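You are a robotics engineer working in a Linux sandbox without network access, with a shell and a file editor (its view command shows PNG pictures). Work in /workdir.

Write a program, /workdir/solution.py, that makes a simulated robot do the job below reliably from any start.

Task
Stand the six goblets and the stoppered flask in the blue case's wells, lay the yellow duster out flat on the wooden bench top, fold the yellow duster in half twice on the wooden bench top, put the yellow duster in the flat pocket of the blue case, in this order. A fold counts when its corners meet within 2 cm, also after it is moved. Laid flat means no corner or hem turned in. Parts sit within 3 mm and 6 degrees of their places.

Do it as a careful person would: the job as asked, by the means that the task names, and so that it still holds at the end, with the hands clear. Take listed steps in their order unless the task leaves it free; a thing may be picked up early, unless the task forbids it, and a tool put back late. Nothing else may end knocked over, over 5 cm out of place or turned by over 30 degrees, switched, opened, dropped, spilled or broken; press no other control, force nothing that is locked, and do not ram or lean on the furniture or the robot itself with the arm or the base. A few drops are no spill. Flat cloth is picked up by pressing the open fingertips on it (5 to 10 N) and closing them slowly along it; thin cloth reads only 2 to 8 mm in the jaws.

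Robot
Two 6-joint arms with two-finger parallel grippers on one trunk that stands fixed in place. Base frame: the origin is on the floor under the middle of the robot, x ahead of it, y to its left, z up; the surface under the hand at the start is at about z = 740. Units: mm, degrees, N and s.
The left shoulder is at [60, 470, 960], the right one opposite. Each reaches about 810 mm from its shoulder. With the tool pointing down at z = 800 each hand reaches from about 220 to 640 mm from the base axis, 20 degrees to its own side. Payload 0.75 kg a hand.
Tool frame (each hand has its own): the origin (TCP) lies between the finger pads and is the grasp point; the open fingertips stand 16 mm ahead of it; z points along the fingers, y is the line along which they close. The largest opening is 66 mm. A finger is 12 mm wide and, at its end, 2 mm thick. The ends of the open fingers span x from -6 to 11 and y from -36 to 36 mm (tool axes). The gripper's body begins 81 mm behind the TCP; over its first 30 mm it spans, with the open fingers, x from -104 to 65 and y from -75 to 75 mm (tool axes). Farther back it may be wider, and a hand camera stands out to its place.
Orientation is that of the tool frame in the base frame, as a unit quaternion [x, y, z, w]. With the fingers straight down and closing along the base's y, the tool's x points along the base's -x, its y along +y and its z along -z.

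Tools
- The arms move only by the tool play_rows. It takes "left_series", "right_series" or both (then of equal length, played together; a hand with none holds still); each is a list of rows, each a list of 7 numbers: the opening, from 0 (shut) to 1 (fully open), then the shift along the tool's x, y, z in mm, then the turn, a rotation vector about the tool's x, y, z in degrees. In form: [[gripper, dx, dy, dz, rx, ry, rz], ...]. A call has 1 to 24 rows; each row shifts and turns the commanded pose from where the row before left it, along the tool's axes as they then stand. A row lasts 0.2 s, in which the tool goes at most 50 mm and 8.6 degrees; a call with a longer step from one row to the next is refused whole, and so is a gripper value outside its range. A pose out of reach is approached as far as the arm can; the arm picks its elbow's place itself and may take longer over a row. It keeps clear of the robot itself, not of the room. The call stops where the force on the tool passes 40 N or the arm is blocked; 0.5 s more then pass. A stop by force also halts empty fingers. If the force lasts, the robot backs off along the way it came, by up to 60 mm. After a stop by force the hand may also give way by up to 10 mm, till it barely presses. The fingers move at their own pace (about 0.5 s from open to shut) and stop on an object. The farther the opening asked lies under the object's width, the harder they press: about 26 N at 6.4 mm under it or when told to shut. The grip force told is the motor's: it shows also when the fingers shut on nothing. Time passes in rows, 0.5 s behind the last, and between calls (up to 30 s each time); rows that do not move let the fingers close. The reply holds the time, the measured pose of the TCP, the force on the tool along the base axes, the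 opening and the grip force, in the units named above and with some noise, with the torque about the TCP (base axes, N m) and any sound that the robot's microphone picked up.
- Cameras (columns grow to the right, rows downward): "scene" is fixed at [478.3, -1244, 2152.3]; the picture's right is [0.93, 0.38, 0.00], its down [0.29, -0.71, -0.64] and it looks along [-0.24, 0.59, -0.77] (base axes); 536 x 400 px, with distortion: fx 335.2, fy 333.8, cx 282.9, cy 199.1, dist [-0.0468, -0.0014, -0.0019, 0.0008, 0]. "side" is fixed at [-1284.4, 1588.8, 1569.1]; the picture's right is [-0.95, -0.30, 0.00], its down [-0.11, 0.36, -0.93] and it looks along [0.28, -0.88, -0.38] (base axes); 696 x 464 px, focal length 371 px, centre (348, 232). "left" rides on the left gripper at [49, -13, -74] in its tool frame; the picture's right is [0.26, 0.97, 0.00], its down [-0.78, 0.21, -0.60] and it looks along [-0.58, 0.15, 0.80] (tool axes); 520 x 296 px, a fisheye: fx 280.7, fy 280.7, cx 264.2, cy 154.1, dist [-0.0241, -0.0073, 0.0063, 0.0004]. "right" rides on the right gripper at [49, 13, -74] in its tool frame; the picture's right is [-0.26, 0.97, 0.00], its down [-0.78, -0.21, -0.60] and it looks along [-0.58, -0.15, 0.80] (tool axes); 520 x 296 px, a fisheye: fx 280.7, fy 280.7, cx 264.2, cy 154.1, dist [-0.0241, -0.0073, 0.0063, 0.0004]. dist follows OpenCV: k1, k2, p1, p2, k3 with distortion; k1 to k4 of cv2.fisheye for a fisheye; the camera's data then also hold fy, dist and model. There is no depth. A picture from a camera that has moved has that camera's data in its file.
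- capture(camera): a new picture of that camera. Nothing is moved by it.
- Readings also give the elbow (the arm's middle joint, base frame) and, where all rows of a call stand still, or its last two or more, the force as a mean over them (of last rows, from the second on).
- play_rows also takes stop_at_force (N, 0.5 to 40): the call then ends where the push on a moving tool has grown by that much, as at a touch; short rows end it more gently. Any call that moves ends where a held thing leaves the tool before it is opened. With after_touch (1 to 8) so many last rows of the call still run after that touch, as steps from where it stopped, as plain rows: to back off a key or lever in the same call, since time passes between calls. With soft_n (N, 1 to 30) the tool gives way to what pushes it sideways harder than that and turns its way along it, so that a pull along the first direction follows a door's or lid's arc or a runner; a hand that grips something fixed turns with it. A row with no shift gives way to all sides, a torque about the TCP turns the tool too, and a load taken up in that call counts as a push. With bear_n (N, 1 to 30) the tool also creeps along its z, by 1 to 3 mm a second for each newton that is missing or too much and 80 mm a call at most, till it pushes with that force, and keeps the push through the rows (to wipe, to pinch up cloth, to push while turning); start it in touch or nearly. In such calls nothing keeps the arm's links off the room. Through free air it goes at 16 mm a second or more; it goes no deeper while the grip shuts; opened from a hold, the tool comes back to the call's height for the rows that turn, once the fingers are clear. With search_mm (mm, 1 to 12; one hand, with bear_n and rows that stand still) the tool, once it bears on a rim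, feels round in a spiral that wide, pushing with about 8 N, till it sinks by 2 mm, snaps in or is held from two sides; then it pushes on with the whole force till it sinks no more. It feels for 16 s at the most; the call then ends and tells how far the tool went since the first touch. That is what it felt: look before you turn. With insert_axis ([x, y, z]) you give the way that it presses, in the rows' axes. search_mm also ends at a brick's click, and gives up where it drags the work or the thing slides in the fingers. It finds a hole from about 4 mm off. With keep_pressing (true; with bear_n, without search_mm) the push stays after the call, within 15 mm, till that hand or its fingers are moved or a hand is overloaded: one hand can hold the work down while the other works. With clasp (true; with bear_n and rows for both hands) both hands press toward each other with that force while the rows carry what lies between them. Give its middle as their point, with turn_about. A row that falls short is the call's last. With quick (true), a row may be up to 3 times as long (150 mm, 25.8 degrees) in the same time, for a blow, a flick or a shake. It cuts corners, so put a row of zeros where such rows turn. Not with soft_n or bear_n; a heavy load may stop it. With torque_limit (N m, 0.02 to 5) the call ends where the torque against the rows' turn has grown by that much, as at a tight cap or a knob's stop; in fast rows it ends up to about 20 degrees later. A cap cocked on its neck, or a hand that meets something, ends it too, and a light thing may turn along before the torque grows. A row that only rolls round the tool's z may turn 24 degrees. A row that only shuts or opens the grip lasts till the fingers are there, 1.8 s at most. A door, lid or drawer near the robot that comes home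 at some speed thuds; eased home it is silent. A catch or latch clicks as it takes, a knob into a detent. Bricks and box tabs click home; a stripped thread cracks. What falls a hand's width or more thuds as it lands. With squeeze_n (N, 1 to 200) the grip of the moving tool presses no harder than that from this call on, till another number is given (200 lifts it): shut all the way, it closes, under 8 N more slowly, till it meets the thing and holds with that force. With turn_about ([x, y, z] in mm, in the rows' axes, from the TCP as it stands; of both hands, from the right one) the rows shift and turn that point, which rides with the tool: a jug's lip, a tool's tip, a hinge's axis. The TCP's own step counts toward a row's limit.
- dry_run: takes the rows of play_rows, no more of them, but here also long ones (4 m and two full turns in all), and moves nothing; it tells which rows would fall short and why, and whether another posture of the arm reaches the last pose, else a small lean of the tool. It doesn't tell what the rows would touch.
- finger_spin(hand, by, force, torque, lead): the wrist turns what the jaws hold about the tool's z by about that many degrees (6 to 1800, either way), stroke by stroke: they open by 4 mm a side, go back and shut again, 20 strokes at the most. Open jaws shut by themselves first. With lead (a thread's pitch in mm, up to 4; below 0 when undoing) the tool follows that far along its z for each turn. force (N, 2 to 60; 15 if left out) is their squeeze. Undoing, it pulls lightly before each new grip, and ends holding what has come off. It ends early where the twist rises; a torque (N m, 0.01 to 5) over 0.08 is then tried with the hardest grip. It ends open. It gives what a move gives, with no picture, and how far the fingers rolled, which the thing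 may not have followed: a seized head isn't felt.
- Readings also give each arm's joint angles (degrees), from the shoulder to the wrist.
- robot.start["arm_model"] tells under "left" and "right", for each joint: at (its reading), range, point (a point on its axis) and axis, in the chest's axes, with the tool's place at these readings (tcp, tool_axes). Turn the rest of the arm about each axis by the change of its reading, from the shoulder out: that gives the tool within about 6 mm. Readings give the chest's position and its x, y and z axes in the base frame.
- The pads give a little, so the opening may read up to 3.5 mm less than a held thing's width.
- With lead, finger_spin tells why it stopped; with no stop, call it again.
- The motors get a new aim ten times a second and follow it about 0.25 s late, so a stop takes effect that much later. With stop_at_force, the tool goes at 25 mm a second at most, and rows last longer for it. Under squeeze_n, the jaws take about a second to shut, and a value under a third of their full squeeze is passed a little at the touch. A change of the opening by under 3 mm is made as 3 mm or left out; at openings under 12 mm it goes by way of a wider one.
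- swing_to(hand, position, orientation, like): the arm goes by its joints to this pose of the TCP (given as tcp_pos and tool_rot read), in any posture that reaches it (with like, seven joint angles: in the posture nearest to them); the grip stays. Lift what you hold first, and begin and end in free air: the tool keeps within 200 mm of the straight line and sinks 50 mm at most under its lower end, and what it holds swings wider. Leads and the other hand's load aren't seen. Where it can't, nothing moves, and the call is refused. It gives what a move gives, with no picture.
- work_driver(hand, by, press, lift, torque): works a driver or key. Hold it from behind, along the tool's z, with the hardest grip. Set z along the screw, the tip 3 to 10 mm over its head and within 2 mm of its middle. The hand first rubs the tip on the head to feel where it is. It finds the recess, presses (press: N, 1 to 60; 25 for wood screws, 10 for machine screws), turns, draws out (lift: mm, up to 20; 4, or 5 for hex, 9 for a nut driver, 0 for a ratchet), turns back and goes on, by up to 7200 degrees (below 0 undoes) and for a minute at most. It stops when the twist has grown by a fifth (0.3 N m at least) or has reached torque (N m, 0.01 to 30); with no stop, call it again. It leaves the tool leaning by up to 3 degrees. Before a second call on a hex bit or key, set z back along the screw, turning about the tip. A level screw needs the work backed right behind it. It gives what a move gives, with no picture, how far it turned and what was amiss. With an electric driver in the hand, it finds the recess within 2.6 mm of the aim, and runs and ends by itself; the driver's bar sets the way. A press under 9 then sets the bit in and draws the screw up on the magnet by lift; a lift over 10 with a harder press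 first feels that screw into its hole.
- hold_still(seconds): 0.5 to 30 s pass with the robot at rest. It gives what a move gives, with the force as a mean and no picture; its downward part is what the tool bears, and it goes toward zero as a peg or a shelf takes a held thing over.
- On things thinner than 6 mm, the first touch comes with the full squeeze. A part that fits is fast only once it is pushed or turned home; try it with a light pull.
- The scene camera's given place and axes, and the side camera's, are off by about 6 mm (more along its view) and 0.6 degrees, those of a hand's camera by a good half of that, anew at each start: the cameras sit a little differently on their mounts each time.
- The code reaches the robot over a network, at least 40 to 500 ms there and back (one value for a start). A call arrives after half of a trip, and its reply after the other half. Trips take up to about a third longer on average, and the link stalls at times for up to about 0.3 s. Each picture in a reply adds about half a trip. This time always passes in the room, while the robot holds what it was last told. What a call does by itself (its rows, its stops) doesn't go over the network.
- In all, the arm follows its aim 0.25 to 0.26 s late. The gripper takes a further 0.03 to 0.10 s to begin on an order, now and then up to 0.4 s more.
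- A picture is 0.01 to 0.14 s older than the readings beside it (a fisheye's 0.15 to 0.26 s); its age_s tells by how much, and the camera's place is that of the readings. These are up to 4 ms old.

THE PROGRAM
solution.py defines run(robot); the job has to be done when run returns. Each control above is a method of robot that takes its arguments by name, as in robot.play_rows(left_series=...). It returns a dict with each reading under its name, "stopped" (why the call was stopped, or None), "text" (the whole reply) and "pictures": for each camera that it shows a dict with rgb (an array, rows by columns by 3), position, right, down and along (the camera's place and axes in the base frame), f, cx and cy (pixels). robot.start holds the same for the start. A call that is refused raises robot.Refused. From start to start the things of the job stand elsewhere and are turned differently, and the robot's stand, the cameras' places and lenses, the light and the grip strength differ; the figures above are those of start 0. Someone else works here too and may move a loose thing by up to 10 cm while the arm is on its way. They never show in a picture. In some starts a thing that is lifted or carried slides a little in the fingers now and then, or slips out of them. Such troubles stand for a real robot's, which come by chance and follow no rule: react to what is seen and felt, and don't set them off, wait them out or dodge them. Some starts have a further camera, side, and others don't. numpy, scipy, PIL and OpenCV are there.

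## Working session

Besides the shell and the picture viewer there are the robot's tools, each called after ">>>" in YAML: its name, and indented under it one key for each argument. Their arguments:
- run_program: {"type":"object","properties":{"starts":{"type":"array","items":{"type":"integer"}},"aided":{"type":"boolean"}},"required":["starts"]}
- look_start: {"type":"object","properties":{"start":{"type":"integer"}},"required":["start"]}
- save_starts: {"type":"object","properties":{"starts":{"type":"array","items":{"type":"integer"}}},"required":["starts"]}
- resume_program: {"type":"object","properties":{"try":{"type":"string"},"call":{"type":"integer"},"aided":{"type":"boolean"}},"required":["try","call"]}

Start 0 reads:
clock: 0.0
left_tcp_pos: [334.5, 111.1, 1014.9]
left_tool_rot: [0.002, 1.0, 0.008, -0.005]
left_contact_force: [0.0, -0.2, 0.3]
left_torque: [-0.01, -0.04, 0.0]
left_grip_width: 65.9
left_finger_force: 0.0
left_joint angles: [52.6, 19.4, 0.0, 72.3, 0.0, 89.4, 52.3]
left_elbow: [155.0, 346.1, 1223.0]
right_tcp_pos: [405.8, -286.3, 988.1]
right_tool_rot: [-0.002, 1.0, -0.004, -0.007]
right_contact_force: [-0.6, 1.1, 0.0]
right_torque: [-0.01, -0.03, -0.01]
right_grip_width: 65.9
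right_finger_force: 0.1
right_joint angles: [28.0, 8.1, 0.0, 93.6, 0.0, 79.3, 27.8]
right_elbow: [148.9, -422.9, 1249.0]
chest position: [0.1, 0.2, 960.0]
chest axes: [[1.0, 0.0, 0.0], [0.0, 1.0, 0.0], [0.0, 0.0, 1.0]]
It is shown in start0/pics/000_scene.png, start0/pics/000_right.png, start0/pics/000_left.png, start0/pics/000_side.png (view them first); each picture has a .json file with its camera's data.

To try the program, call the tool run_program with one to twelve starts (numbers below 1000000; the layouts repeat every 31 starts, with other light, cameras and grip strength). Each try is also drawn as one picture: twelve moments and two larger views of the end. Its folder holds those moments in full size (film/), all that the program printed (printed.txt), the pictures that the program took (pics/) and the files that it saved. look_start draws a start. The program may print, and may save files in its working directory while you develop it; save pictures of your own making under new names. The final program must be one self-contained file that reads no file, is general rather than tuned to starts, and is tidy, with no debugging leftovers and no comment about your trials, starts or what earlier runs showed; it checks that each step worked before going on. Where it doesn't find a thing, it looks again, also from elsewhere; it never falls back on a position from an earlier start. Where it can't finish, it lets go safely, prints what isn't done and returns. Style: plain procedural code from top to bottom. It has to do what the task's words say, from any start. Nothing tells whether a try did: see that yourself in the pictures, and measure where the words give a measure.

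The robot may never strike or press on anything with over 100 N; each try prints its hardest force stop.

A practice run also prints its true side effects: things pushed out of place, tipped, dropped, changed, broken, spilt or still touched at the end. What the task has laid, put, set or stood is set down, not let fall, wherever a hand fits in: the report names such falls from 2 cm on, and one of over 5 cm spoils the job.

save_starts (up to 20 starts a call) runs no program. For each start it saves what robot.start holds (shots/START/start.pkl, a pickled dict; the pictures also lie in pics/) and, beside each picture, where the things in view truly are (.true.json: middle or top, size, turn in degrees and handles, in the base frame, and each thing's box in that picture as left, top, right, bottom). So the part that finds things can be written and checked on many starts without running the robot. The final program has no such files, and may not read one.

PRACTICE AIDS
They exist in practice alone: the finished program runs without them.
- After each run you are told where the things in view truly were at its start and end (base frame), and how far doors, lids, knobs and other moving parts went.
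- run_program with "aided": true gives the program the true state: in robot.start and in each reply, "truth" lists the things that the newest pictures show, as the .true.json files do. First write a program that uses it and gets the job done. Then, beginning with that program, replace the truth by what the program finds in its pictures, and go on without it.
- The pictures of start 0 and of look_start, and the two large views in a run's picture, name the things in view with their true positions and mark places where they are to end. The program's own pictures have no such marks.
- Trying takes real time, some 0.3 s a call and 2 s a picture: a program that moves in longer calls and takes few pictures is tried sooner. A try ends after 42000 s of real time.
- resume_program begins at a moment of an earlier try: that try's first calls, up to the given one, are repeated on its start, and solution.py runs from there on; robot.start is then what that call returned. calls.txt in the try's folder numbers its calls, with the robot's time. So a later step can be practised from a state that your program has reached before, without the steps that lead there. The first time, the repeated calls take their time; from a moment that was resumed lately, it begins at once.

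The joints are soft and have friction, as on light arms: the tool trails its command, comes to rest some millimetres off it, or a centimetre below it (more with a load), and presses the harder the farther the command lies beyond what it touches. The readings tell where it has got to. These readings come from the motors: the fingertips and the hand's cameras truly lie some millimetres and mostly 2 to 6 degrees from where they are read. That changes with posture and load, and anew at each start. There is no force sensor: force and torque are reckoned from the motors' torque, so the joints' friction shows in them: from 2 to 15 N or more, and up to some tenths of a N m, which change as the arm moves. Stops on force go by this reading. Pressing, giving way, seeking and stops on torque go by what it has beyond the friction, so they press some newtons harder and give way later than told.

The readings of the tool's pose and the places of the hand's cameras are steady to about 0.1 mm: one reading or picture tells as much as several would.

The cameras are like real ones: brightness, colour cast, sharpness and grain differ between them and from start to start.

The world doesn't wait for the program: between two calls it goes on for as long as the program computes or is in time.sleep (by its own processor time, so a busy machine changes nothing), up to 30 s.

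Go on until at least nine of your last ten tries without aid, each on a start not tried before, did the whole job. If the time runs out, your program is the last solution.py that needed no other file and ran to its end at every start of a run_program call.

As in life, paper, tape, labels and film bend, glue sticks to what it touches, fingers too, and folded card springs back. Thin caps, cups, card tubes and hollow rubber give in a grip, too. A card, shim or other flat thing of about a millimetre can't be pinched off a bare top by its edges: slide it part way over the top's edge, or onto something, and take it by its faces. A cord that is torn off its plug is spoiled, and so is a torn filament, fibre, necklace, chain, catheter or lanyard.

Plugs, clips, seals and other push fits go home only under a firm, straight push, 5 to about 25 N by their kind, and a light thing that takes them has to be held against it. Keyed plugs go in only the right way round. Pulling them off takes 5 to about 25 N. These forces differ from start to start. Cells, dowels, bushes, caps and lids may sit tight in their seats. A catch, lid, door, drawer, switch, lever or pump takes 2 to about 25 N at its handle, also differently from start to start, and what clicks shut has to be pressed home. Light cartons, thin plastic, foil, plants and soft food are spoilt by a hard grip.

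```bash
cd /workdir; ls -laR . | head -50; cat start0/pics/*.json; nproc; free -g; python3 --version
```

```text
.:
total 16
drwxr-xr-x  4 agent agent 4096 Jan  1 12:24 .
drwxr-xr-x 22 root  root  4096 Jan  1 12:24 ..
drwxr-xr-x  2 agent agent 4096 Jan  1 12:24 pics
drwxr-xr-x  3 agent agent 4096 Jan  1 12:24 start0

./pics:
total 8
drwxr-xr-x 2 agent agent 4096 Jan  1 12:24 .
drwxr-xr-x 4 agent agent 4096 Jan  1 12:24 ..

./start0:
total 12
drwxr-xr-x 3 agent agent 4096 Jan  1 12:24 .
drwxr-xr-x 4 agent agent 4096 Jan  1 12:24 ..
drwxr-xr-x 2 agent agent 4096 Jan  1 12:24 pics

./start0/pics:
total 1384
drwxr-xr-x 2 agent agent   4096 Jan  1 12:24 .
drwxr-xr-x 3 agent agent   4096 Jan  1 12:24 ..
-rw-r--r-- 1 agent agent    272 Jan  1  1970 000_left.json
-rw-r--r-- 1 agent agent 259701 Jan  1  1970 000_left.png
-rw-r--r-- 1 agent agent    274 Jan  1  1970 000_right.json
-rw-r--r-- 1 agent agent 268151 Jan  1  1970 000_right.png
-rw-r--r-- 1 agent agent    275 Jan  1  1970 000_scene.json
-rw-r--r-- 1 agent agent 362208 Jan  1  1970 000_scene.png
-rw-r--r-- 1 agent agent    199 Jan  1  1970 000_side.json
-rw-r--r-- 1 agent agent 494899 Jan  1  1970 000_side.png
{"position": [287.2, 97.8, 1089.4], "right": [-0.2516, 0.9677, 0.0171], "down": [0.7816, 0.1927, 0.5933], "along": [0.5708, 0.1626, -0.8049], "f": 280.7, "cx": 264.2, "cy": 154.1, "fy": 280.7, "dist": [-0.0241, -0.0073, 0.0063, 0.0004], "model": "fisheye", "age_s": 0.232}{"position": [357.8, -273.6, 1063.2], "right": [0.2528, 0.9675, -0.0102], "down": [0.7834, -0.1985, 0.589], "along": [0.5678, -0.1569, -0.808], "f": 280.7, "cx": 264.2, "cy": 154.1, "fy": 280.7, "dist": [-0.0241, -0.0073, 0.0063, 0.0004], "model": "fisheye", "age_s": 0.235}{"position": [478.3, -1244.0, 2152.3], "right": [0.9262, 0.377, 0.0], "down":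 [0.2909, -0.7149, -0.6359], "along": [-0.2397, 0.589, -0.7718], "f": 335.2, "cx": 282.9, "cy": 199.1, "fy": 333.8, "dist": [-0.0468, -0.0014, -0.0019, 0.0008, 0], "model": "radial", "age_s": 0.107}{"position": [-1284.4, 1588.8, 1569.1], "right": [-0.9538, -0.3006, 0.0], "down": [-0.113, 0.3586, -0.9266], "along": [0.2785, -0.8838, -0.3759], "f": 371.4, "cx": 348.0, "cy": 232.0, "age_s": 0.088}2
               total        used        free      shared  buff/cache   available
Mem:               3           0           3           0           0           3
Swap:              0           0           0
Python 3.13.15
```

View /workdir/start0/pics/000_scene.png

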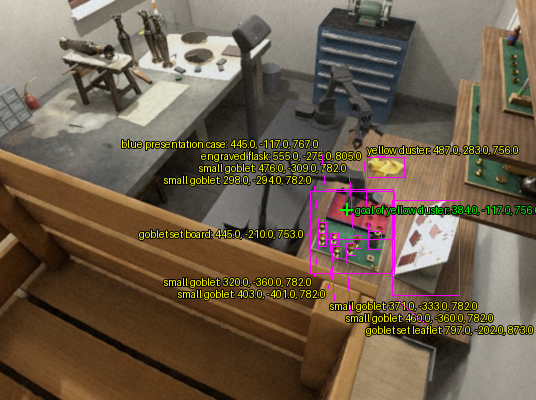

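View /workdir/start0/pics/000_right.png

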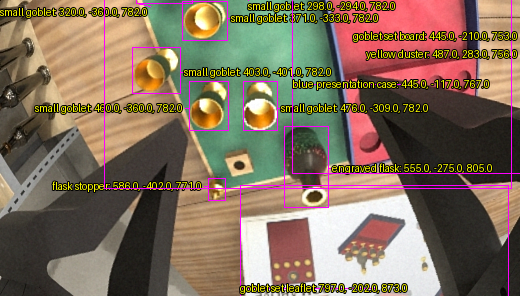

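View /workdir/start0/pics/000_left.png

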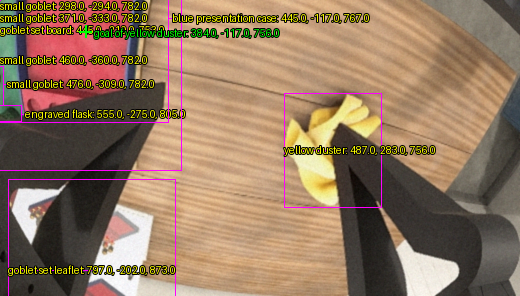

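View /workdir/start0/pics/000_side.png

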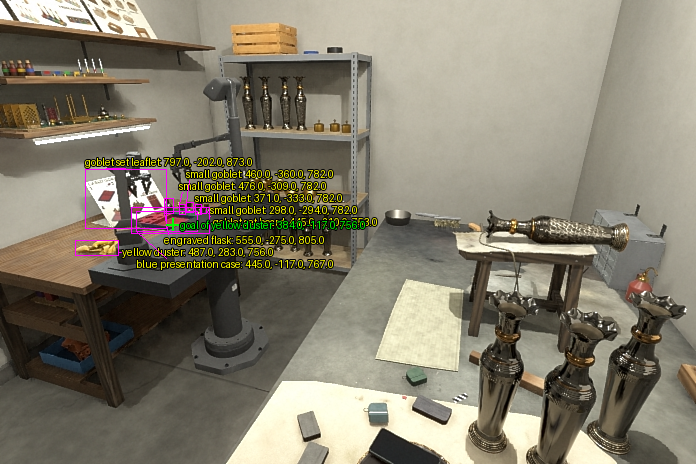

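>>> save_starts:
  starts: [0,1,2,3,4,5,6,7,8,9,10,11,12,13,14,15,16,17,18,19]

```text
shots/0: start.pkl, pics/000_scene.true.json, pics/000_right.true.json, pics/000_left.true.json, pics/000_side.true.json
shots/1: start.pkl, pics/000_scene.true.json, pics/000_right.true.json, pics/000_left.true.json, pics/000_side.true.json
shots/2: start.pkl, pics/000_scene.true.json, pics/000_right.true.json, pics/000_left.true.json, pics/000_side.true.json
shots/3: start.pkl, pics/000_scene.true.json, pics/000_right.true.json, pics/000_left.true.json, pics/000_side.true.json
shots/4: start.pkl, pics/000_scene.true.json, pics/000_right.true.json, pics/000_left.true.json, pics/000_side.true.json
shots/5: start.pkl, pics/000_scene.true.json, pics/000_right.true.json, pics/000_left.true.json, pics/000_side.true.json
shots/6: start.pkl, pics/000_scene.true.json, pics/000_right.true.json, pics/000_left.true.json, pics/000_side.true.json
shots/7: start.pkl, pics/000_scene.true.json, pics/000_right.true.json, pics/000_left.true.json, pics/000_side.true.json
shots/8: start.pkl, pics/000_scene.true.json, pics/000_right.true.json, pics/000_left.true.json, pics/000_side.true.json
shots/9: start.pkl, pics/000_scene.true.json, pics/000_right.true.json, pics/000_left.true.json, pics/000_side.true.json
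shots/10: start.pkl, pics/000_scene.true.json, pics/000_right.true.json, pics/000_left.true.json, pics/000_side.true.json
shots/11: start.pkl, pics/000_scene.true.json, pics/000_right.true.json, pics/000_left.true.json, pics/000_side.true.json
shots/12: start.pkl, pics/000_scene.true.json, pics/000_right.true.json, pics/000_left.true.json, pics/000_side.true.json
shots/13: start.pkl, pics/000_scene.true.json, pics/000_right.true.json, pics/000_left.true.json, pics/000_side.true.json
shots/14: start.pkl, pics/000_scene.true.json, pics/000_right.true.json, pics/000_left.true.json, pics/000_side.true.json
shots/15: start.pkl, pics/000_scene.true.json, pics/000_right.true.json, pics/000_left.true.json, pics/000_side.true.json
shots/16: start.pkl, pics/000_scene.true.json, pics/000_right.true.json, pics/000_left.true.json, pics/000_side.true.json
shots/17: start.pkl, pics/000_scene.true.json, pics/000_right.true.json, pics/000_left.true.json, pics/000_side.true.json
shots/18: start.pkl, pics/000_scene.true.json, pics/000_right.true.json, pics/000_left.true.json, pics/000_side.true.json
shots/19: start.pkl, pics/000_scene.true.json, pics/000_right.true.json, pics/000_left.true.json, pics/000_side.true.json
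```

>>> save_starts:
  starts: [20,21,22,23,24,25,26,27,28,29,30,31,32,33,34,35,36,37,38,39]

```text
shots/20: start.pkl, pics/000_scene.true.json, pics/000_right.true.json, pics/000_left.true.json, pics/000_side.true.json
shots/21: start.pkl, pics/000_scene.true.json, pics/000_right.true.json, pics/000_left.true.json, pics/000_side.true.json
shots/22: start.pkl, pics/000_scene.true.json, pics/000_right.true.json, pics/000_left.true.json, pics/000_side.true.json
shots/23: start.pkl, pics/000_scene.true.json, pics/000_right.true.json, pics/000_left.true.json, pics/000_side.true.json
shots/24: start.pkl, pics/000_scene.true.json, pics/000_right.true.json, pics/000_left.true.json, pics/000_side.true.json
shots/25: start.pkl, pics/000_scene.true.json, pics/000_right.true.json, pics/000_left.true.json, pics/000_side.true.json
shots/26: start.pkl, pics/000_scene.true.json, pics/000_right.true.json, pics/000_left.true.json, pics/000_side.true.json
shots/27: start.pkl, pics/000_scene.true.json, pics/000_right.true.json, pics/000_left.true.json, pics/000_side.true.json
shots/28: start.pkl, pics/000_scene.true.json, pics/000_right.true.json, pics/000_left.true.json, pics/000_side.true.json
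shots/29: start.pkl, pics/000_scene.true.json, pics/000_right.true.json, pics/000_left.true.json, pics/000_side.true.json
shots/30: start.pkl, pics/000_scene.true.json, pics/000_right.true.json, pics/000_left.true.json, pics/000_side.true.json
shots/31: start.pkl, pics/000_scene.true.json, pics/000_right.true.json, pics/000_left.true.json, pics/000_side.true.json
shots/32: start.pkl, pics/000_scene.true.json, pics/000_right.true.json, pics/000_left.true.json, pics/000_side.true.json
shots/33: start.pkl, pics/000_scene.true.json, pics/000_right.true.json, pics/000_left.true.json, pics/000_side.true.json
shots/34: start.pkl, pics/000_scene.true.json, pics/000_right.true.json, pics/000_left.true.json, pics/000_side.true.json
shots/35: start.pkl, pics/000_scene.true.json, pics/000_right.true.json, pics/000_left.true.json, pics/000_side.true.json
shots/36: start.pkl, pics/000_scene.true.json, pics/000_right.true.json, pics/000_left.true.json, pics/000_side.true.json
shots/37: start.pkl, pics/000_scene.true.json, pics/000_right.true.json, pics/000_left.true.json, pics/000_side.true.json
shots/38: start.pkl, pics/000_scene.true.json, pics/000_right.true.json, pics/000_left.true.json, pics/000_side.true.json
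shots/39: start.pkl, pics/000_scene.true.json, pics/000_right.true.json, pics/000_left.true.json, pics/000_side.true.json
```

```bash
cd /workdir; ls -R shots/0; cat shots/0/pics/000_scene.true.json; echo; cat shots/0/pics/000_right.true.json; python3 -c "
import pickle
d=pickle.load(open('shots/0/start.pkl','rb'))
for k,v in d.items():
    if k=='pictures':
        for c,p in v.items(): print(c,{a:(b if a!='rgb' else b.shape) for a,b in p.items()})
    else: print(k,':',v)
"; pip list 2>/dev/null; which gcc g++ cc clang
```

```text
shots/0:
pics
start.pkl

shots/0/pics:
000_left.json
000_left.png
000_left.true.json
000_right.json
000_right.png
000_right.true.json
000_scene.json
000_scene.png
000_scene.true.json
000_side.json
000_side.png
000_side.true.json
{"time_s": 0.0, "things": [{"name": "small goblet", "centre": [298.0, -294.0, 782.0], "size": [34.0, 34.0, 60.0], "yaw": -166.0, "tilt": 0, "foot_top_z": [752.0, 812.0], "box": [318, 222, 326, 233]}, {"name": "small goblet", "centre": [320.0, -360.0, 782.0], "size": [34.0, 34.0, 60.0], "yaw": -90.0, "tilt": 0, "foot_top_z": [752.0, 812.0], "box": [318, 233, 326, 246]}, {"name": "small goblet", "centre": [403.0, -401.0, 782.0], "size": [34.0, 34.0, 60.0], "yaw": -44.0, "tilt": 0, "foot_top_z": [752.0, 812.0], "box": [332, 246, 341, 258]}, {"name": "small goblet", "centre": [371.0, -333.0, 782.0], "size": [34.0, 34.0, 60.0], "yaw": 104.0, "tilt": 0, "foot_top_z": [752.0, 812.0], "box": [330, 233, 338, 244]}, {"name": "small goblet", "centre": [476.0, -309.0, 782.0], "size": [34.0, 34.0, 60.0], "yaw": 21.0, "tilt": 0, "foot_top_z": [752.0, 812.0], "box": [353, 235, 361, 248]}, {"name": "small goblet", "centre": [460.0, -360.0, 782.0], "size": [34.0, 34.0, 60.0], "yaw": -90.0, "tilt": 0, "foot_top_z": [752.0, 812.0], "box":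 [346, 243, 355, 255]}, {"name": "engraved flask", "centre": [555.0, -275.0, 805.0], "size": [51.0, 51.0, 107.0], "yaw": -90.0, "tilt": 0, "foot_top_z": [752.0, 859.0], "box": [368, 231, 381, 249]}, {"name": "flask stopper", "centre": [586.0, -402.0, 771.0], "size": [22.0, 22.0, 39.0], "yaw": -147.0, "tilt": 0, "foot_top_z": [752.0, 791.0]}, {"name": "yellow duster", "centre": [487.0, 283.0, 756.0], "corners": [[419.0, 335.0, 764.0], [460.0, 209.0, 745.0], [578.0, 273.0, 745.0], [607.0, 349.0, 741.0]], "top_z": 792.0, "own_corners": [[417.0, 275.0, 741.0], [419.0, 335.0, 764.0], [610.0, 336.0, 741.0], [460.0, 209.0, 745.0]], "lies_open": 0.25, "box": [367, 157, 404, 177]}, {"name": "wooden bench top", "top": [630.0, 10.0, 740.0], "size": [1180.0, 780.0], "yaw": 90.0}, {"name": "flat pocket of the blue case", "top": [384.0, -117.0, 756.0], "size": [190.0, 179.0], "yaw": 90.0}, {"name": "goblet set board", "centre": [445.0, -210.0, 753.0], "size": [400.0, 330.0, 26.0], "yaw": -90.0, "tilt": 0, "foot_top_z": [740.0, 766.0], "box": [310, 191, 394, 273]}, {"name": "blue presentation case", "centre": [445.0, -117.0, 767.0], "size": [200.0, 310.0, 30.0], "yaw": -90.0, "tilt": 0, "foot_top_z": [752.0, 782.0], "box": [325, 189, 393, 239]}, {"name": "goblet set leaflet", "centre": [797.0, -202.0, 873.0], "size": [420.0, 193.0, 265.0], "yaw": -97.0, "tilt": 0, "foot_top_z": [740.0, 1005.0], "box": [392, 200, 459, 295]}]}
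{"time_s": 0.0, "things": [{"name": "small goblet", "centre": [298.0, -294.0, 782.0], "size": [34.0, 34.0, 60.0], "yaw": -166.0, "tilt": 0, "foot_top_z": [752.0, 812.0], "box": [197, -84, 244, -40]}, {"name": "small goblet", "centre": [320.0, -360.0, 782.0], "size": [34.0, 34.0, 60.0], "yaw": -90.0, "tilt": 0, "foot_top_z": [752.0, 812.0], "box": [136, -41, 192, 3]}, {"name": "small goblet", "centre": [403.0, -401.0, 782.0], "size": [34.0, 34.0, 60.0], "yaw": -44.0, "tilt": 0, "foot_top_z": [752.0, 812.0], "box": [132, 47, 180, 93]}, {"name": "small goblet", "centre": [371.0, -333.0, 782.0], "size": [34.0, 34.0, 60.0], "yaw": 104.0, "tilt": 0, "foot_top_z": [752.0, 812.0], "box": [182, 1, 227, 40]}, {"name": "small goblet", "centre": [476.0, -309.0, 782.0], "size": [34.0, 34.0, 60.0], "yaw": 21.0, "tilt": 0, "foot_top_z": [752.0, 812.0], "box": [243, 81, 277, 130]}, {"name": "small goblet", "centre": [460.0, -360.0, 782.0], "size": [34.0, 34.0, 60.0], "yaw": -90.0, "tilt": 0, "foot_top_z": [752.0, 812.0], "box": [189, 81, 228, 130]}, {"name": "engraved flask", "centre": [555.0, -275.0, 805.0], "size": [51.0, 51.0, 107.0], "yaw": -90.0, "tilt": 0, "foot_top_z": [752.0, 859.0], "box": [284, 126, 328, 207]}, {"name": "flask stopper", "centre": [586.0, -402.0, 771.0], "size": [22.0, 22.0, 39.0], "yaw": -147.0, "tilt": 0, "foot_top_z": [752.0, 791.0], "box": [208, 178, 225, 200]}, {"name": "yellow duster", "centre": [487.0, 283.0, 756.0], "corners": [[419.0, 335.0, 764.0], [460.0, 209.0, 745.0], [578.0, 273.0, 745.0], [607.0, 349.0, 741.0]], "top_z": 792.0, "own_corners": [[417.0, 275.0, 741.0], [419.0, 335.0, 764.0], [610.0, 336.0, 741.0], [460.0, 209.0, 745.0]], "lies_open": 0.25, "box": [532, 9, 570, 99]}, {"name": "wooden bench top", "top": [630.0, 10.0, 740.0], "size": [1180.0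, 780.0], "yaw": 90.0}, {"name": "flat pocket of the blue case", "top": [384.0, -117.0, 756.0], "size": [190.0, 179.0], "yaw": 90.0}, {"name": "goblet set board", "centre": [445.0, -210.0, 753.0], "size": [400.0, 330.0, 26.0], "yaw": -90.0, "tilt": 0, "foot_top_z": [740.0, 766.0], "box": [104, -112, 511, 188]}, {"name": "blue presentation case", "centre": [445.0, -117.0, 767.0], "size": [200.0, 310.0, 30.0], "yaw": -90.0, "tilt": 0, "foot_top_z": [752.0, 782.0], "box": [292, -126, 523, 173]}, {"name": "goblet set leaflet", "centre": [797.0, -202.0, 873.0], "size": [420.0, 193.0, 265.0], "yaw": -97.0, "tilt": 0, "foot_top_z": [740.0, 1005.0], "box": [240, 185, 508, 393]}]}stopped : None
text : clock: 0.0
left_tcp_pos: [334.5, 111.1, 1014.9]
left_tool_rot: [0.002, 1.0, 0.008, -0.005]
left_contact_force: [0.0, -0.2, 0.3]
left_torque: [-0.01, -0.04, 0.0]
left_grip_width: 65.9
left_finger_force: 0.0
left_joint angles: [52.6, 19.4, 0.0, 72.3, 0.0, 89.4, 52.3]
left_elbow: [155.0, 346.1, 1223.0]
right_tcp_pos: [405.8, -286.3, 988.1]
right_tool_rot: [-0.002, 1.0, -0.004, -0.007]
right_contact_force: [-0.6, 1.1, 0.0]
right_torque: [-0.01, -0.03, -0.01]
right_grip_width: 65.9
right_finger_force: 0.1
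right_joint angles: [28.0, 8.1, 0.0, 93.6, 0.0, 79.3, 27.8]
right_elbow: [148.9, -422.9, 1249.0]
chest position: [0.1, 0.2, 960.0]
chest axes: [[1.0, 0.0, 0.0], [0.0, 1.0, 0.0], [0.0, 0.0, 1.0]]
clock : 0.0
left_tcp_pos : [334.5, 111.1, 1014.9]
left_tool_rot : [0.002, 1.0, 0.008, -0.005]
left_contact_force : [0.0, -0.2, 0.3]
left_torque : [-0.01, -0.04, 0.0]
left_grip_width : 65.9
left_finger_force : 0.0
left_joint angles : [52.6, 19.4, 0.0, 72.3, 0.0, 89.4, 52.3]
left_elbow : [155.0, 346.1, 1223.0]
right_tcp_pos : [405.8, -286.3, 988.1]
right_tool_rot : [-0.002, 1.0, -0.004, -0.007]
right_contact_force : [-0.6, 1.1, 0.0]
right_torque : [-0.01, -0.03, -0.01]
right_grip_width : 65.9
right_finger_force : 0.1
right_joint angles : [28.0, 8.1, 0.0, 93.6, 0.0, 79.3, 27.8]
right_elbow : [148.9, -422.9, 1249.0]
chest position : [0.1, 0.2, 960.0]
chest axes : [[1.0, 0.0, 0.0], [0.0, 1.0, 0.0], [0.0, 0.0, 1.0]]
scene {'position': array([  478.3, -1244. ,  2152.3]), 'right': array([0.9262, 0.377 , 0.    ]), 'down': array([ 0.2909, -0.7149, -0.6359]), 'along': array([-0.2397,  0.589 , -0.7718]), 'f': 335.2, 'cx': 282.9, 'cy': 199.1, 'fy': 333.8, 'dist': array([-0.0468, -0.0014, -0.0019,  0.0008,  0.    ]), 'model': 'radial', 'age_s': 0.107, 'rgb': (400, 536, 3)}
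right {'position': array([ 357.8, -273.6, 1063.2]), 'right': array([ 0.2528,  0.9675, -0.0102]), 'down': array([ 0.7834, -0.1985,  0.589 ]), 'along': array([ 0.5678, -0.1569, -0.808 ]), 'f': 280.7, 'cx': 264.2, 'cy': 154.1, 'fy': 280.7, 'dist': array([-0.0241, -0.0073,  0.0063,  0.0004]), 'model': 'fisheye', 'age_s': 0.235, 'rgb': (296, 520, 3)}
left {'position': array([ 287.2,   97.8, 1089.4]), 'right': array([-0.2516,  0.9677,  0.0171]), 'down': array([0.7816, 0.1927, 0.5933]), 'along': array([ 0.5708,  0.1626, -0.8049]), 'f': 280.7, 'cx': 264.2, 'cy': 154.1, 'fy': 280.7, 'dist': array([-0.0241, -0.0073,  0.0063,  0.0004]), 'model': 'fisheye', 'age_s': 0.232, 'rgb': (296, 520, 3)}
side {'position': array([-1284.4,  1588.8,  1569.1]), 'right': array([-0.9538, -0.3006,  0.    ]), 'down': array([-0.113 ,  0.3586, -0.9266]), 'along': array([ 0.2785, -0.8838, -0.3759]), 'f': 371.4, 'cx': 348.0, 'cy': 232.0, 'age_s': 0.088, 'rgb': (464, 696, 3)}
arm_model : {'left': {'at': [52.59, 19.39, 0.0, 72.26, -0.03, 89.41, 52.3], 'range': [[-175.0, 175.0], [-104.0, 70.0], [0.0, 0.0], [2.0, 178.0], [-175.0, 175.0], [-105.0, 126.0], [-175.0, 175.0]], 'point': [[60.0, 470.0, -48.0], [60.0, 470.0, 0.0], [60.0, 470.0, 0.0], [154.6, 346.3, 263.2], [276.1, 187.5, 257.5], [336.8, 108.1, 254.6], [335.7, 109.6, 149.9]], 'axis': [[0.0, 0.0, -1.0], [0.7943, 0.6075, 0.0], [0.0, 0.0, 0.0], [0.7943, 0.6075, 0.0], [-0.6072, 0.794, 0.0288], [0.7943, 0.6075, 0.0005], [0.0108, -0.015, 0.9998]], 'slides': [False, False, False, False, False, False, False], 'tcp': [334.7, 111.1, 54.9], 'tool_axes': [[-0.9999, 0.0043, 0.0101], [0.0044, 0.9999, 0.015], [-0.01, 0.015, -0.9998]]}, 'right': {'at': [28.02, 8.06, 0.0, 93.61, -0.04, 79.25, 27.79], 'range': [[-175.0, 175.0], [-104.0, 70.0], [0.0, 0.0], [2.0, 178.0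], [-175.0, 175.0], [-105.0, 126.0], [-175.0, 175.0]], 'point': [[60.0, -470.0, -48.1], [60.0, -470.0, 0.0], [60.0, -470.0, 0.0], [149.2, -422.5, 288.7], [322.1, -330.5, 248.2], [408.5, -284.5, 228.0], [407.1, -285.4, 123.3]], 'axis': [[0.0, 0.0, 1.0], [-0.4698, 0.8828, 0.0], [0.0, 0.0, 0.0], [-0.4698, 0.8828, 0.0], [0.8645, 0.4601, -0.2023], [-0.4699, 0.8827, -0.0007], [-0.014, -0.0082, -0.9999]], 'slides': [False, False, False, False, False, False, False], 'tcp': [405.8, -286.2, 28.3], 'tool_axes': [[-0.9999, -0.0033, 0.0132], [-0.0034, 1.0, -0.0081], [-0.0132, -0.0082, -0.9999]]}}which: no gcc in (/usr/local/sbin:/usr/local/bin:/usr/sbin:/usr/bin:/sbin:/bin)
which: no g++ in (/usr/local/sbin:/usr/local/bin:/usr/sbin:/usr/bin:/sbin:/bin)
which: no cc in (/usr/local/sbin:/usr/local/bin:/usr/sbin:/usr/bin:/sbin:/bin)
which: no clang in (/usr/local/sbin:/usr/local/bin:/usr/sbin:/usr/bin:/sbin:/bin)
```

```bash
cd /workdir; python3 -c "
import numpy, scipy, cv2, PIL; print(numpy.__version__, scipy.__version__, cv2.__version__, PIL.__version__)
import importlib
for m in ['matplotlib','sklearn','torch','numba','skimage','mujoco','jax']:
    try: importlib.import_module(m); print(m,'ok')
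    except Exception as e: print(m,'no')
"
mkdir -p v; cat > mont.py <<'E'
import cv2,sys,numpy as np
def montage(ims,cols,out,scale=1,labels=None):
    ims=[cv2.imread(i) if isinstance(i,str) else i for i in ims]
    ims=[cv2.resize(i,None,fx=scale,fy=scale,interpolation=cv2.INTER_CUBIC if scale>1 else cv2.INTER_AREA) if scale!=1 else i.copy() for i in ims]
    h=max(i.shape[0] for i in ims); w=max(i.shape[1] for i in ims)
    rows=(len(ims)+cols-1)//cols
    M=np.zeros((rows*h,cols*w,3),np.uint8)
    for k,i in enumerate(ims):
        if labels: cv2.putText(i,str(labels[k]),(3,14),0,0.5,(0,0,0),3);cv2.putText(i,str(labels[k]),(3,14),0,0.5,(255,255,255),1)
        M[(k//cols)*h:(k//cols)*h+i.shape[0],(k%cols)*w:(k%cols)*w+i.shape[1]]=i
    cv2.imwrite(out,M)
if __name__=='__main__':
    import os
    out,cols,scale=sys.argv[1],int(sys.argv[2]),float(sys.argv[3])
    montage(sys.argv[4:],cols,out,scale,[os.path.basename(f)[:-4] for f in sys.argv[4:]])
E
python3 -c "
from mont import *
montage([f'shots/{i}/pics/000_scene.png' for i in range(12)],3,'v/a.png',1,list(range(12)))
montage([f'shots/0/pics/000_{c}.png' for c in ['right','left']],1,'v/b.png',2.5)
"
python3 - <<'E'
import json,glob
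for s in range(40):
    T={}
    for f in glob.glob(f'shots/{s}/pics/*.true.json'):
        for t in json.load(open(f))['things']:
            T[(t['name'],tuple(t.get('centre',t.get('top'))))]=t
    o=[]
    for (n,c),t in T.items():
        if n in('small goblet',): continue
        o.append(f"{n.split()[-1] if 'pocket' not in n else 'pocket'}:{[int(x) for x in c]},{t.get('yaw',t.get('lies_open'))}")
    print(s,' '.join(sorted(o)))
E
```

```text
2.3.5 1.16.1 4.12.0 12.3.0
matplotlib no
sklearn no
torch no
numba no
skimage no
mujoco ok
jax no
0 board:[445, -210, 753],-90.0 case:[445, -117, 767],-90.0 duster:[487, 283, 756],0.25 flask:[555, -275, 805],-90.0 leaflet:[797, -202, 873],-97.0 pocket:[384, -117, 756],90.0 stopper:[586, -402, 771],-147.0 top:[630, 10, 740],90.0
1 board:[445, -160, 753],-90.0 case:[445, -67, 767],-90.0 duster:[497, 329, 756],0.28 flask:[555, -225, 805],-90.0 pocket:[384, -67, 756],90.0 stopper:[560, -310, 773],-90.0 top:[630, 60, 740],90.0
2 board:[445, -110, 753],-90.0 case:[445, -17, 767],-90.0 duster:[533, 387, 755],0.31 flask:[569, -190, 805],-136.0 pocket:[385, -17, 756],90.0 stopper:[563, -327, 751],-158.0 top:[630, 110, 740],90.0
3 board:[445, -110, 753],-90.0 case:[445, -17, 767],-90.0 duster:[518, 335, 757],0.29 flask:[555, -175, 805],-90.0 pocket:[384, -17, 756],90.0 stopper:[511, -257, 771],36.0 top:[630, 110, 740],90.0
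4 board:[445, -160, 753],-90.0 case:[445, -67, 767],-90.0 duster:[582, 328, 755],0.29 flask:[587, -225, 805],38.0 pocket:[385, -67, 756],90.0 stopper:[487, -391, 751],5.0 top:[630, 60, 740],90.0
5 board:[445, -110, 753],-90.0 case:[445, -17, 767],-90.0 duster:[470, 350, 756],0.28 flask:[555, -175, 805],-90.0 pocket:[385, -17, 756],90.0 stopper:[523, -251, 771],-90.0 top:[630, 110, 740],90.0
6 board:[445, -160, 753],-90.0 case:[445, -67, 767],-90.0 duster:[561, 275, 756],0.26 flask:[555, -225, 805],-90.0 pocket:[385, -67, 756],90.0 stopper:[519, -349, 771],167.0 top:[630, 60, 740],90.0
7 board:[445, -160, 753],-90.0 case:[445, -67, 767],-90.0 duster:[554, 333, 758],0.26 flask:[555, -225, 805],-90.0 pocket:[384, -67, 756],90.0 stopper:[514, -292, 771],-81.0 top:[630, 60, 740],90.0
8 board:[445, -160, 753],-90.0 case:[445, -67, 767],-90.0 duster:[564, 308, 757],0.3 flask:[583, -266, 805],-72.0 pocket:[385, -67, 756],90.0 stopper:[513, -280, 771],-83.0 top:[630, 60, 740],90.0
9 board:[445, -110, 753],-90.0 case:[445, -17, 767],-90.0 duster:[578, 420, 755],0.28 flask:[555, -175, 805],-90.0 pocket:[384, -17, 756],90.0 stopper:[559, -229, 771],105.0 top:[630, 110, 740],90.0
10 board:[445, -160, 753],-90.0 case:[445, -67, 767],-90.0 duster:[537, 264, 760],0.22 flask:[550, -210, 805],12.0 pocket:[385, -67, 756],90.0 stopper:[343, -353, 771],18.0 top:[630, 60, 740],90.0
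11 board:[445, -110, 753],-90.0 case:[445, -17, 767],-90.0 duster:[557, 317, 754],0.27 flask:[535, -197, 805],179.0 pocket:[385, -17, 756],90.0 stopper:[560, -303, 771],22.0 top:[630, 110, 740],90.0
12 board:[445, -160, 753],-90.0 case:[445, -67, 767],-90.0 duster:[559, 341, 758],0.25 flask:[555, -225, 805],-90.0 pocket:[384, -67, 756],90.0 stopper:[544, -357, 771],-87.0 top:[630, 60, 740],90.0
13 board:[445, -210, 753],-90.0 case:[445, -117, 767],-90.0 duster:[555, 274, 757],0.25 flask:[586, -266, 805],74.0 pocket:[385, -117, 756],90.0 stopper:[386, -401, 771],-123.0 top:[630, 10, 740],90.0
14 board:[445, -160, 753],-90.0 case:[445, -67, 767],-90.0 duster:[581, 344, 757],0.27 flask:[555, -225, 805],-90.0 pocket:[384, -67, 756],90.0 stopper:[620, -396, 751],-135.0 top:[630, 60, 740],90.0
15 board:[445, -160, 753],-90.0 case:[445, -67, 767],-90.0 duster:[502, 283, 756],0.3 flask:[570, -255, 805],-171.0 leaflet:[780, -151, 873],-96.0 pocket:[385, -67, 756],90.0 stopper:[411, -242, 771],-89.0 top:[630, 60, 740],90.0
16 board:[445, -160, 753],-90.0 case:[445, -67, 767],-90.0 duster:[492, 280, 758],0.26 flask:[589, -266, 805],70.0 pocket:[385, -67, 756],90.0 stopper:[574, -347, 771],-56.0 top:[630, 60, 740],90.0
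17 board:[445, -160, 753],-90.0 case:[445, -67, 767],-90.0 duster:[562, 282, 757],0.29 flask:[554, -250, 805],174.0 pocket:[385, -67, 756],90.0 stopper:[531, -328, 771],126.0 top:[630, 60, 740],90.0
18 board:[445, -160, 753],-90.0 case:[445, -67, 767],-90.0 duster:[559, 329, 756],0.27 flask:[555, -225, 805],-90.0 pocket:[384, -67, 756],90.0 stopper:[393, -291, 771],175.0 top:[630, 60, 740],90.0
19 board:[445, -210, 753],-90.0 case:[445, -117, 767],-90.0 duster:[553, 290, 758],0.28 flask:[555, -275, 805],-90.0 pocket:[385, -117, 756],90.0 top:[630, 10, 740],90.0
20 board:[445, -160, 753],-90.0 case:[445, -67, 767],-90.0 duster:[505, 269, 759],0.24 flask:[555, -225, 805],-90.0 pocket:[384, -67, 756],90.0 stopper:[506, -353, 771],-101.0 top:[630, 60, 740],90.0
21 board:[445, -110, 753],-90.0 case:[445, -17, 767],-90.0 duster:[498, 394, 755],0.29 flask:[555, -175, 805],-90.0 pocket:[385, -17, 756],90.0 stopper:[588, -232, 771],105.0 top:[630, 110, 740],90.0
22 board:[445, -210, 753],-90.0 case:[445, -117, 767],-90.0 duster:[566, 228, 757],0.31 flask:[525, -264, 805],-180.0 pocket:[385, -117, 756],90.0 stopper:[524, -396, 771],-174.0 top:[630, 10, 740],90.0
23 board:[445, -110, 753],-90.0 case:[445, -17, 767],-90.0 duster:[575, 370, 756],0.27 flask:[555, -175, 805],-90.0 pocket:[384, -17, 756],90.0 stopper:[490, -248, 771],-112.0 top:[630, 110, 740],90.0
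24 board:[445, -110, 753],-90.0 case:[445, -17, 767],-90.0 duster:[486, 386, 758],0.25 flask:[544, -170, 805],56.0 pocket:[385, -17, 756],90.0 stopper:[461, -287, 771],161.0 top:[630, 110, 740],90.0
25 board:[445, -160, 753],-90.0 case:[445, -67, 767],-90.0 duster:[594, 249, 756],0.27 flask:[555, -225, 805],-90.0 pocket:[384, -67, 756],90.0 stopper:[379, -346, 771],131.0 top:[630, 60, 740],90.0
26 board:[445, -160, 753],-90.0 case:[445, -67, 767],-90.0 duster:[520, 326, 756],0.28 flask:[567, -255, 805],-6.0 pocket:[385, -67, 756],90.0 stopper:[565, -339, 771],71.0 top:[630, 60, 740],90.0
27 board:[445, -160, 753],-90.0 case:[445, -67, 767],-90.0 duster:[547, 369, 756],0.29 flask:[527, -211, 805],101.0 pocket:[385, -67, 756],90.0 stopper:[560, -310, 773],-90.0 top:[630, 60, 740],90.0
28 board:[445, -160, 753],-90.0 case:[445, -67, 767],-90.0 duster:[489, 257, 757],0.28 flask:[555, -225, 805],-90.0 leaflet:[788, -162, 873],-92.0 pocket:[384, -67, 756],90.0 stopper:[503, -205, 771],2.0 top:[630, 60, 740],90.0
29 board:[445, -210, 753],-90.0 case:[445, -117, 767],-90.0 duster:[576, 250, 758],0.24 flask:[555, -275, 805],-90.0 leaflet:[768, -192, 873],-90.0 pocket:[384, -117, 756],90.0 stopper:[337, -308, 771],47.0 top:[630, 10, 740],90.0
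30 board:[445, -160, 753],-90.0 case:[445, -67, 767],-90.0 duster:[552, 335, 758],0.27 flask:[516, -246, 805],-86.0 pocket:[385, -67, 756],90.0 stopper:[581, -280, 771],9.0 top:[630, 60, 740],90.0
31 board:[445, -210, 753],-90.0 case:[445, -117, 767],-90.0 duster:[487, 283, 756],0.25 flask:[555, -275, 805],-90.0 pocket:[384, -117, 756],90.0 stopper:[586, -402, 771],-147.0 top:[630, 10, 740],90.0
32 board:[445, -160, 753],-90.0 case:[445, -67, 767],-90.0 duster:[497, 329, 756],0.28 flask:[555, -225, 805],-90.0 leaflet:[799, -155, 873],-87.0 pocket:[384, -67, 756],90.0 stopper:[560, -310, 773],-90.0 top:[630, 60, 740],90.0
33 board:[445, -110, 753],-90.0 case:[445, -17, 767],-90.0 duster:[533, 387, 755],0.31 flask:[569, -190, 805],-136.0 pocket:[385, -17, 756],90.0 stopper:[563, -327, 751],-158.0 top:[630, 110, 740],90.0
34 board:[445, -110, 753],-90.0 case:[445, -17, 767],-90.0 duster:[518, 335, 757],0.29 flask:[555, -175, 805],-90.0 pocket:[384, -17, 756],90.0 stopper:[511, -257, 771],36.0 top:[630, 110, 740],90.0
35 board:[445, -160, 753],-90.0 case:[445, -67, 767],-90.0 duster:[582, 328, 755],0.29 flask:[587, -225, 805],38.0 pocket:[385, -67, 756],90.0 stopper:[487, -391, 751],5.0 top:[630, 60, 740],90.0
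36 board:[445, -110, 753],-90.0 case:[445, -17, 767],-90.0 duster:[471, 350, 756],0.28 flask:[555, -175, 805],-90.0 pocket:[384, -17, 756],90.0 stopper:[523, -251, 771],-90.0 top:[630, 110, 740],90.0
37 board:[445, -160, 753],-90.0 case:[445, -67, 767],-90.0 duster:[562, 275, 756],0.26 flask:[555, -225, 805],-90.0 pocket:[384, -67, 756],90.0 stopper:[519, -349, 771],167.0 top:[630, 60, 740],90.0
38 board:[445, -160, 753],-90.0 case:[445, -67, 767],-90.0 duster:[554, 333, 758],0.26 flask:[555, -225, 805],-90.0 pocket:[384, -67, 756],90.0 stopper:[514, -292, 771],-81.0 top:[630, 60, 740],90.0
39 board:[445, -160, 753],-90.0 case:[445, -67, 767],-90.0 duster:[564, 308, 757],0.3 flask:[583, -266, 805],-72.0 leaflet:[778, -160, 873],-91.0 pocket:[385, -67, 756],90.0 stopper:[513, -280, 771],-83.0 top:[630, 60, 740],90.0
```

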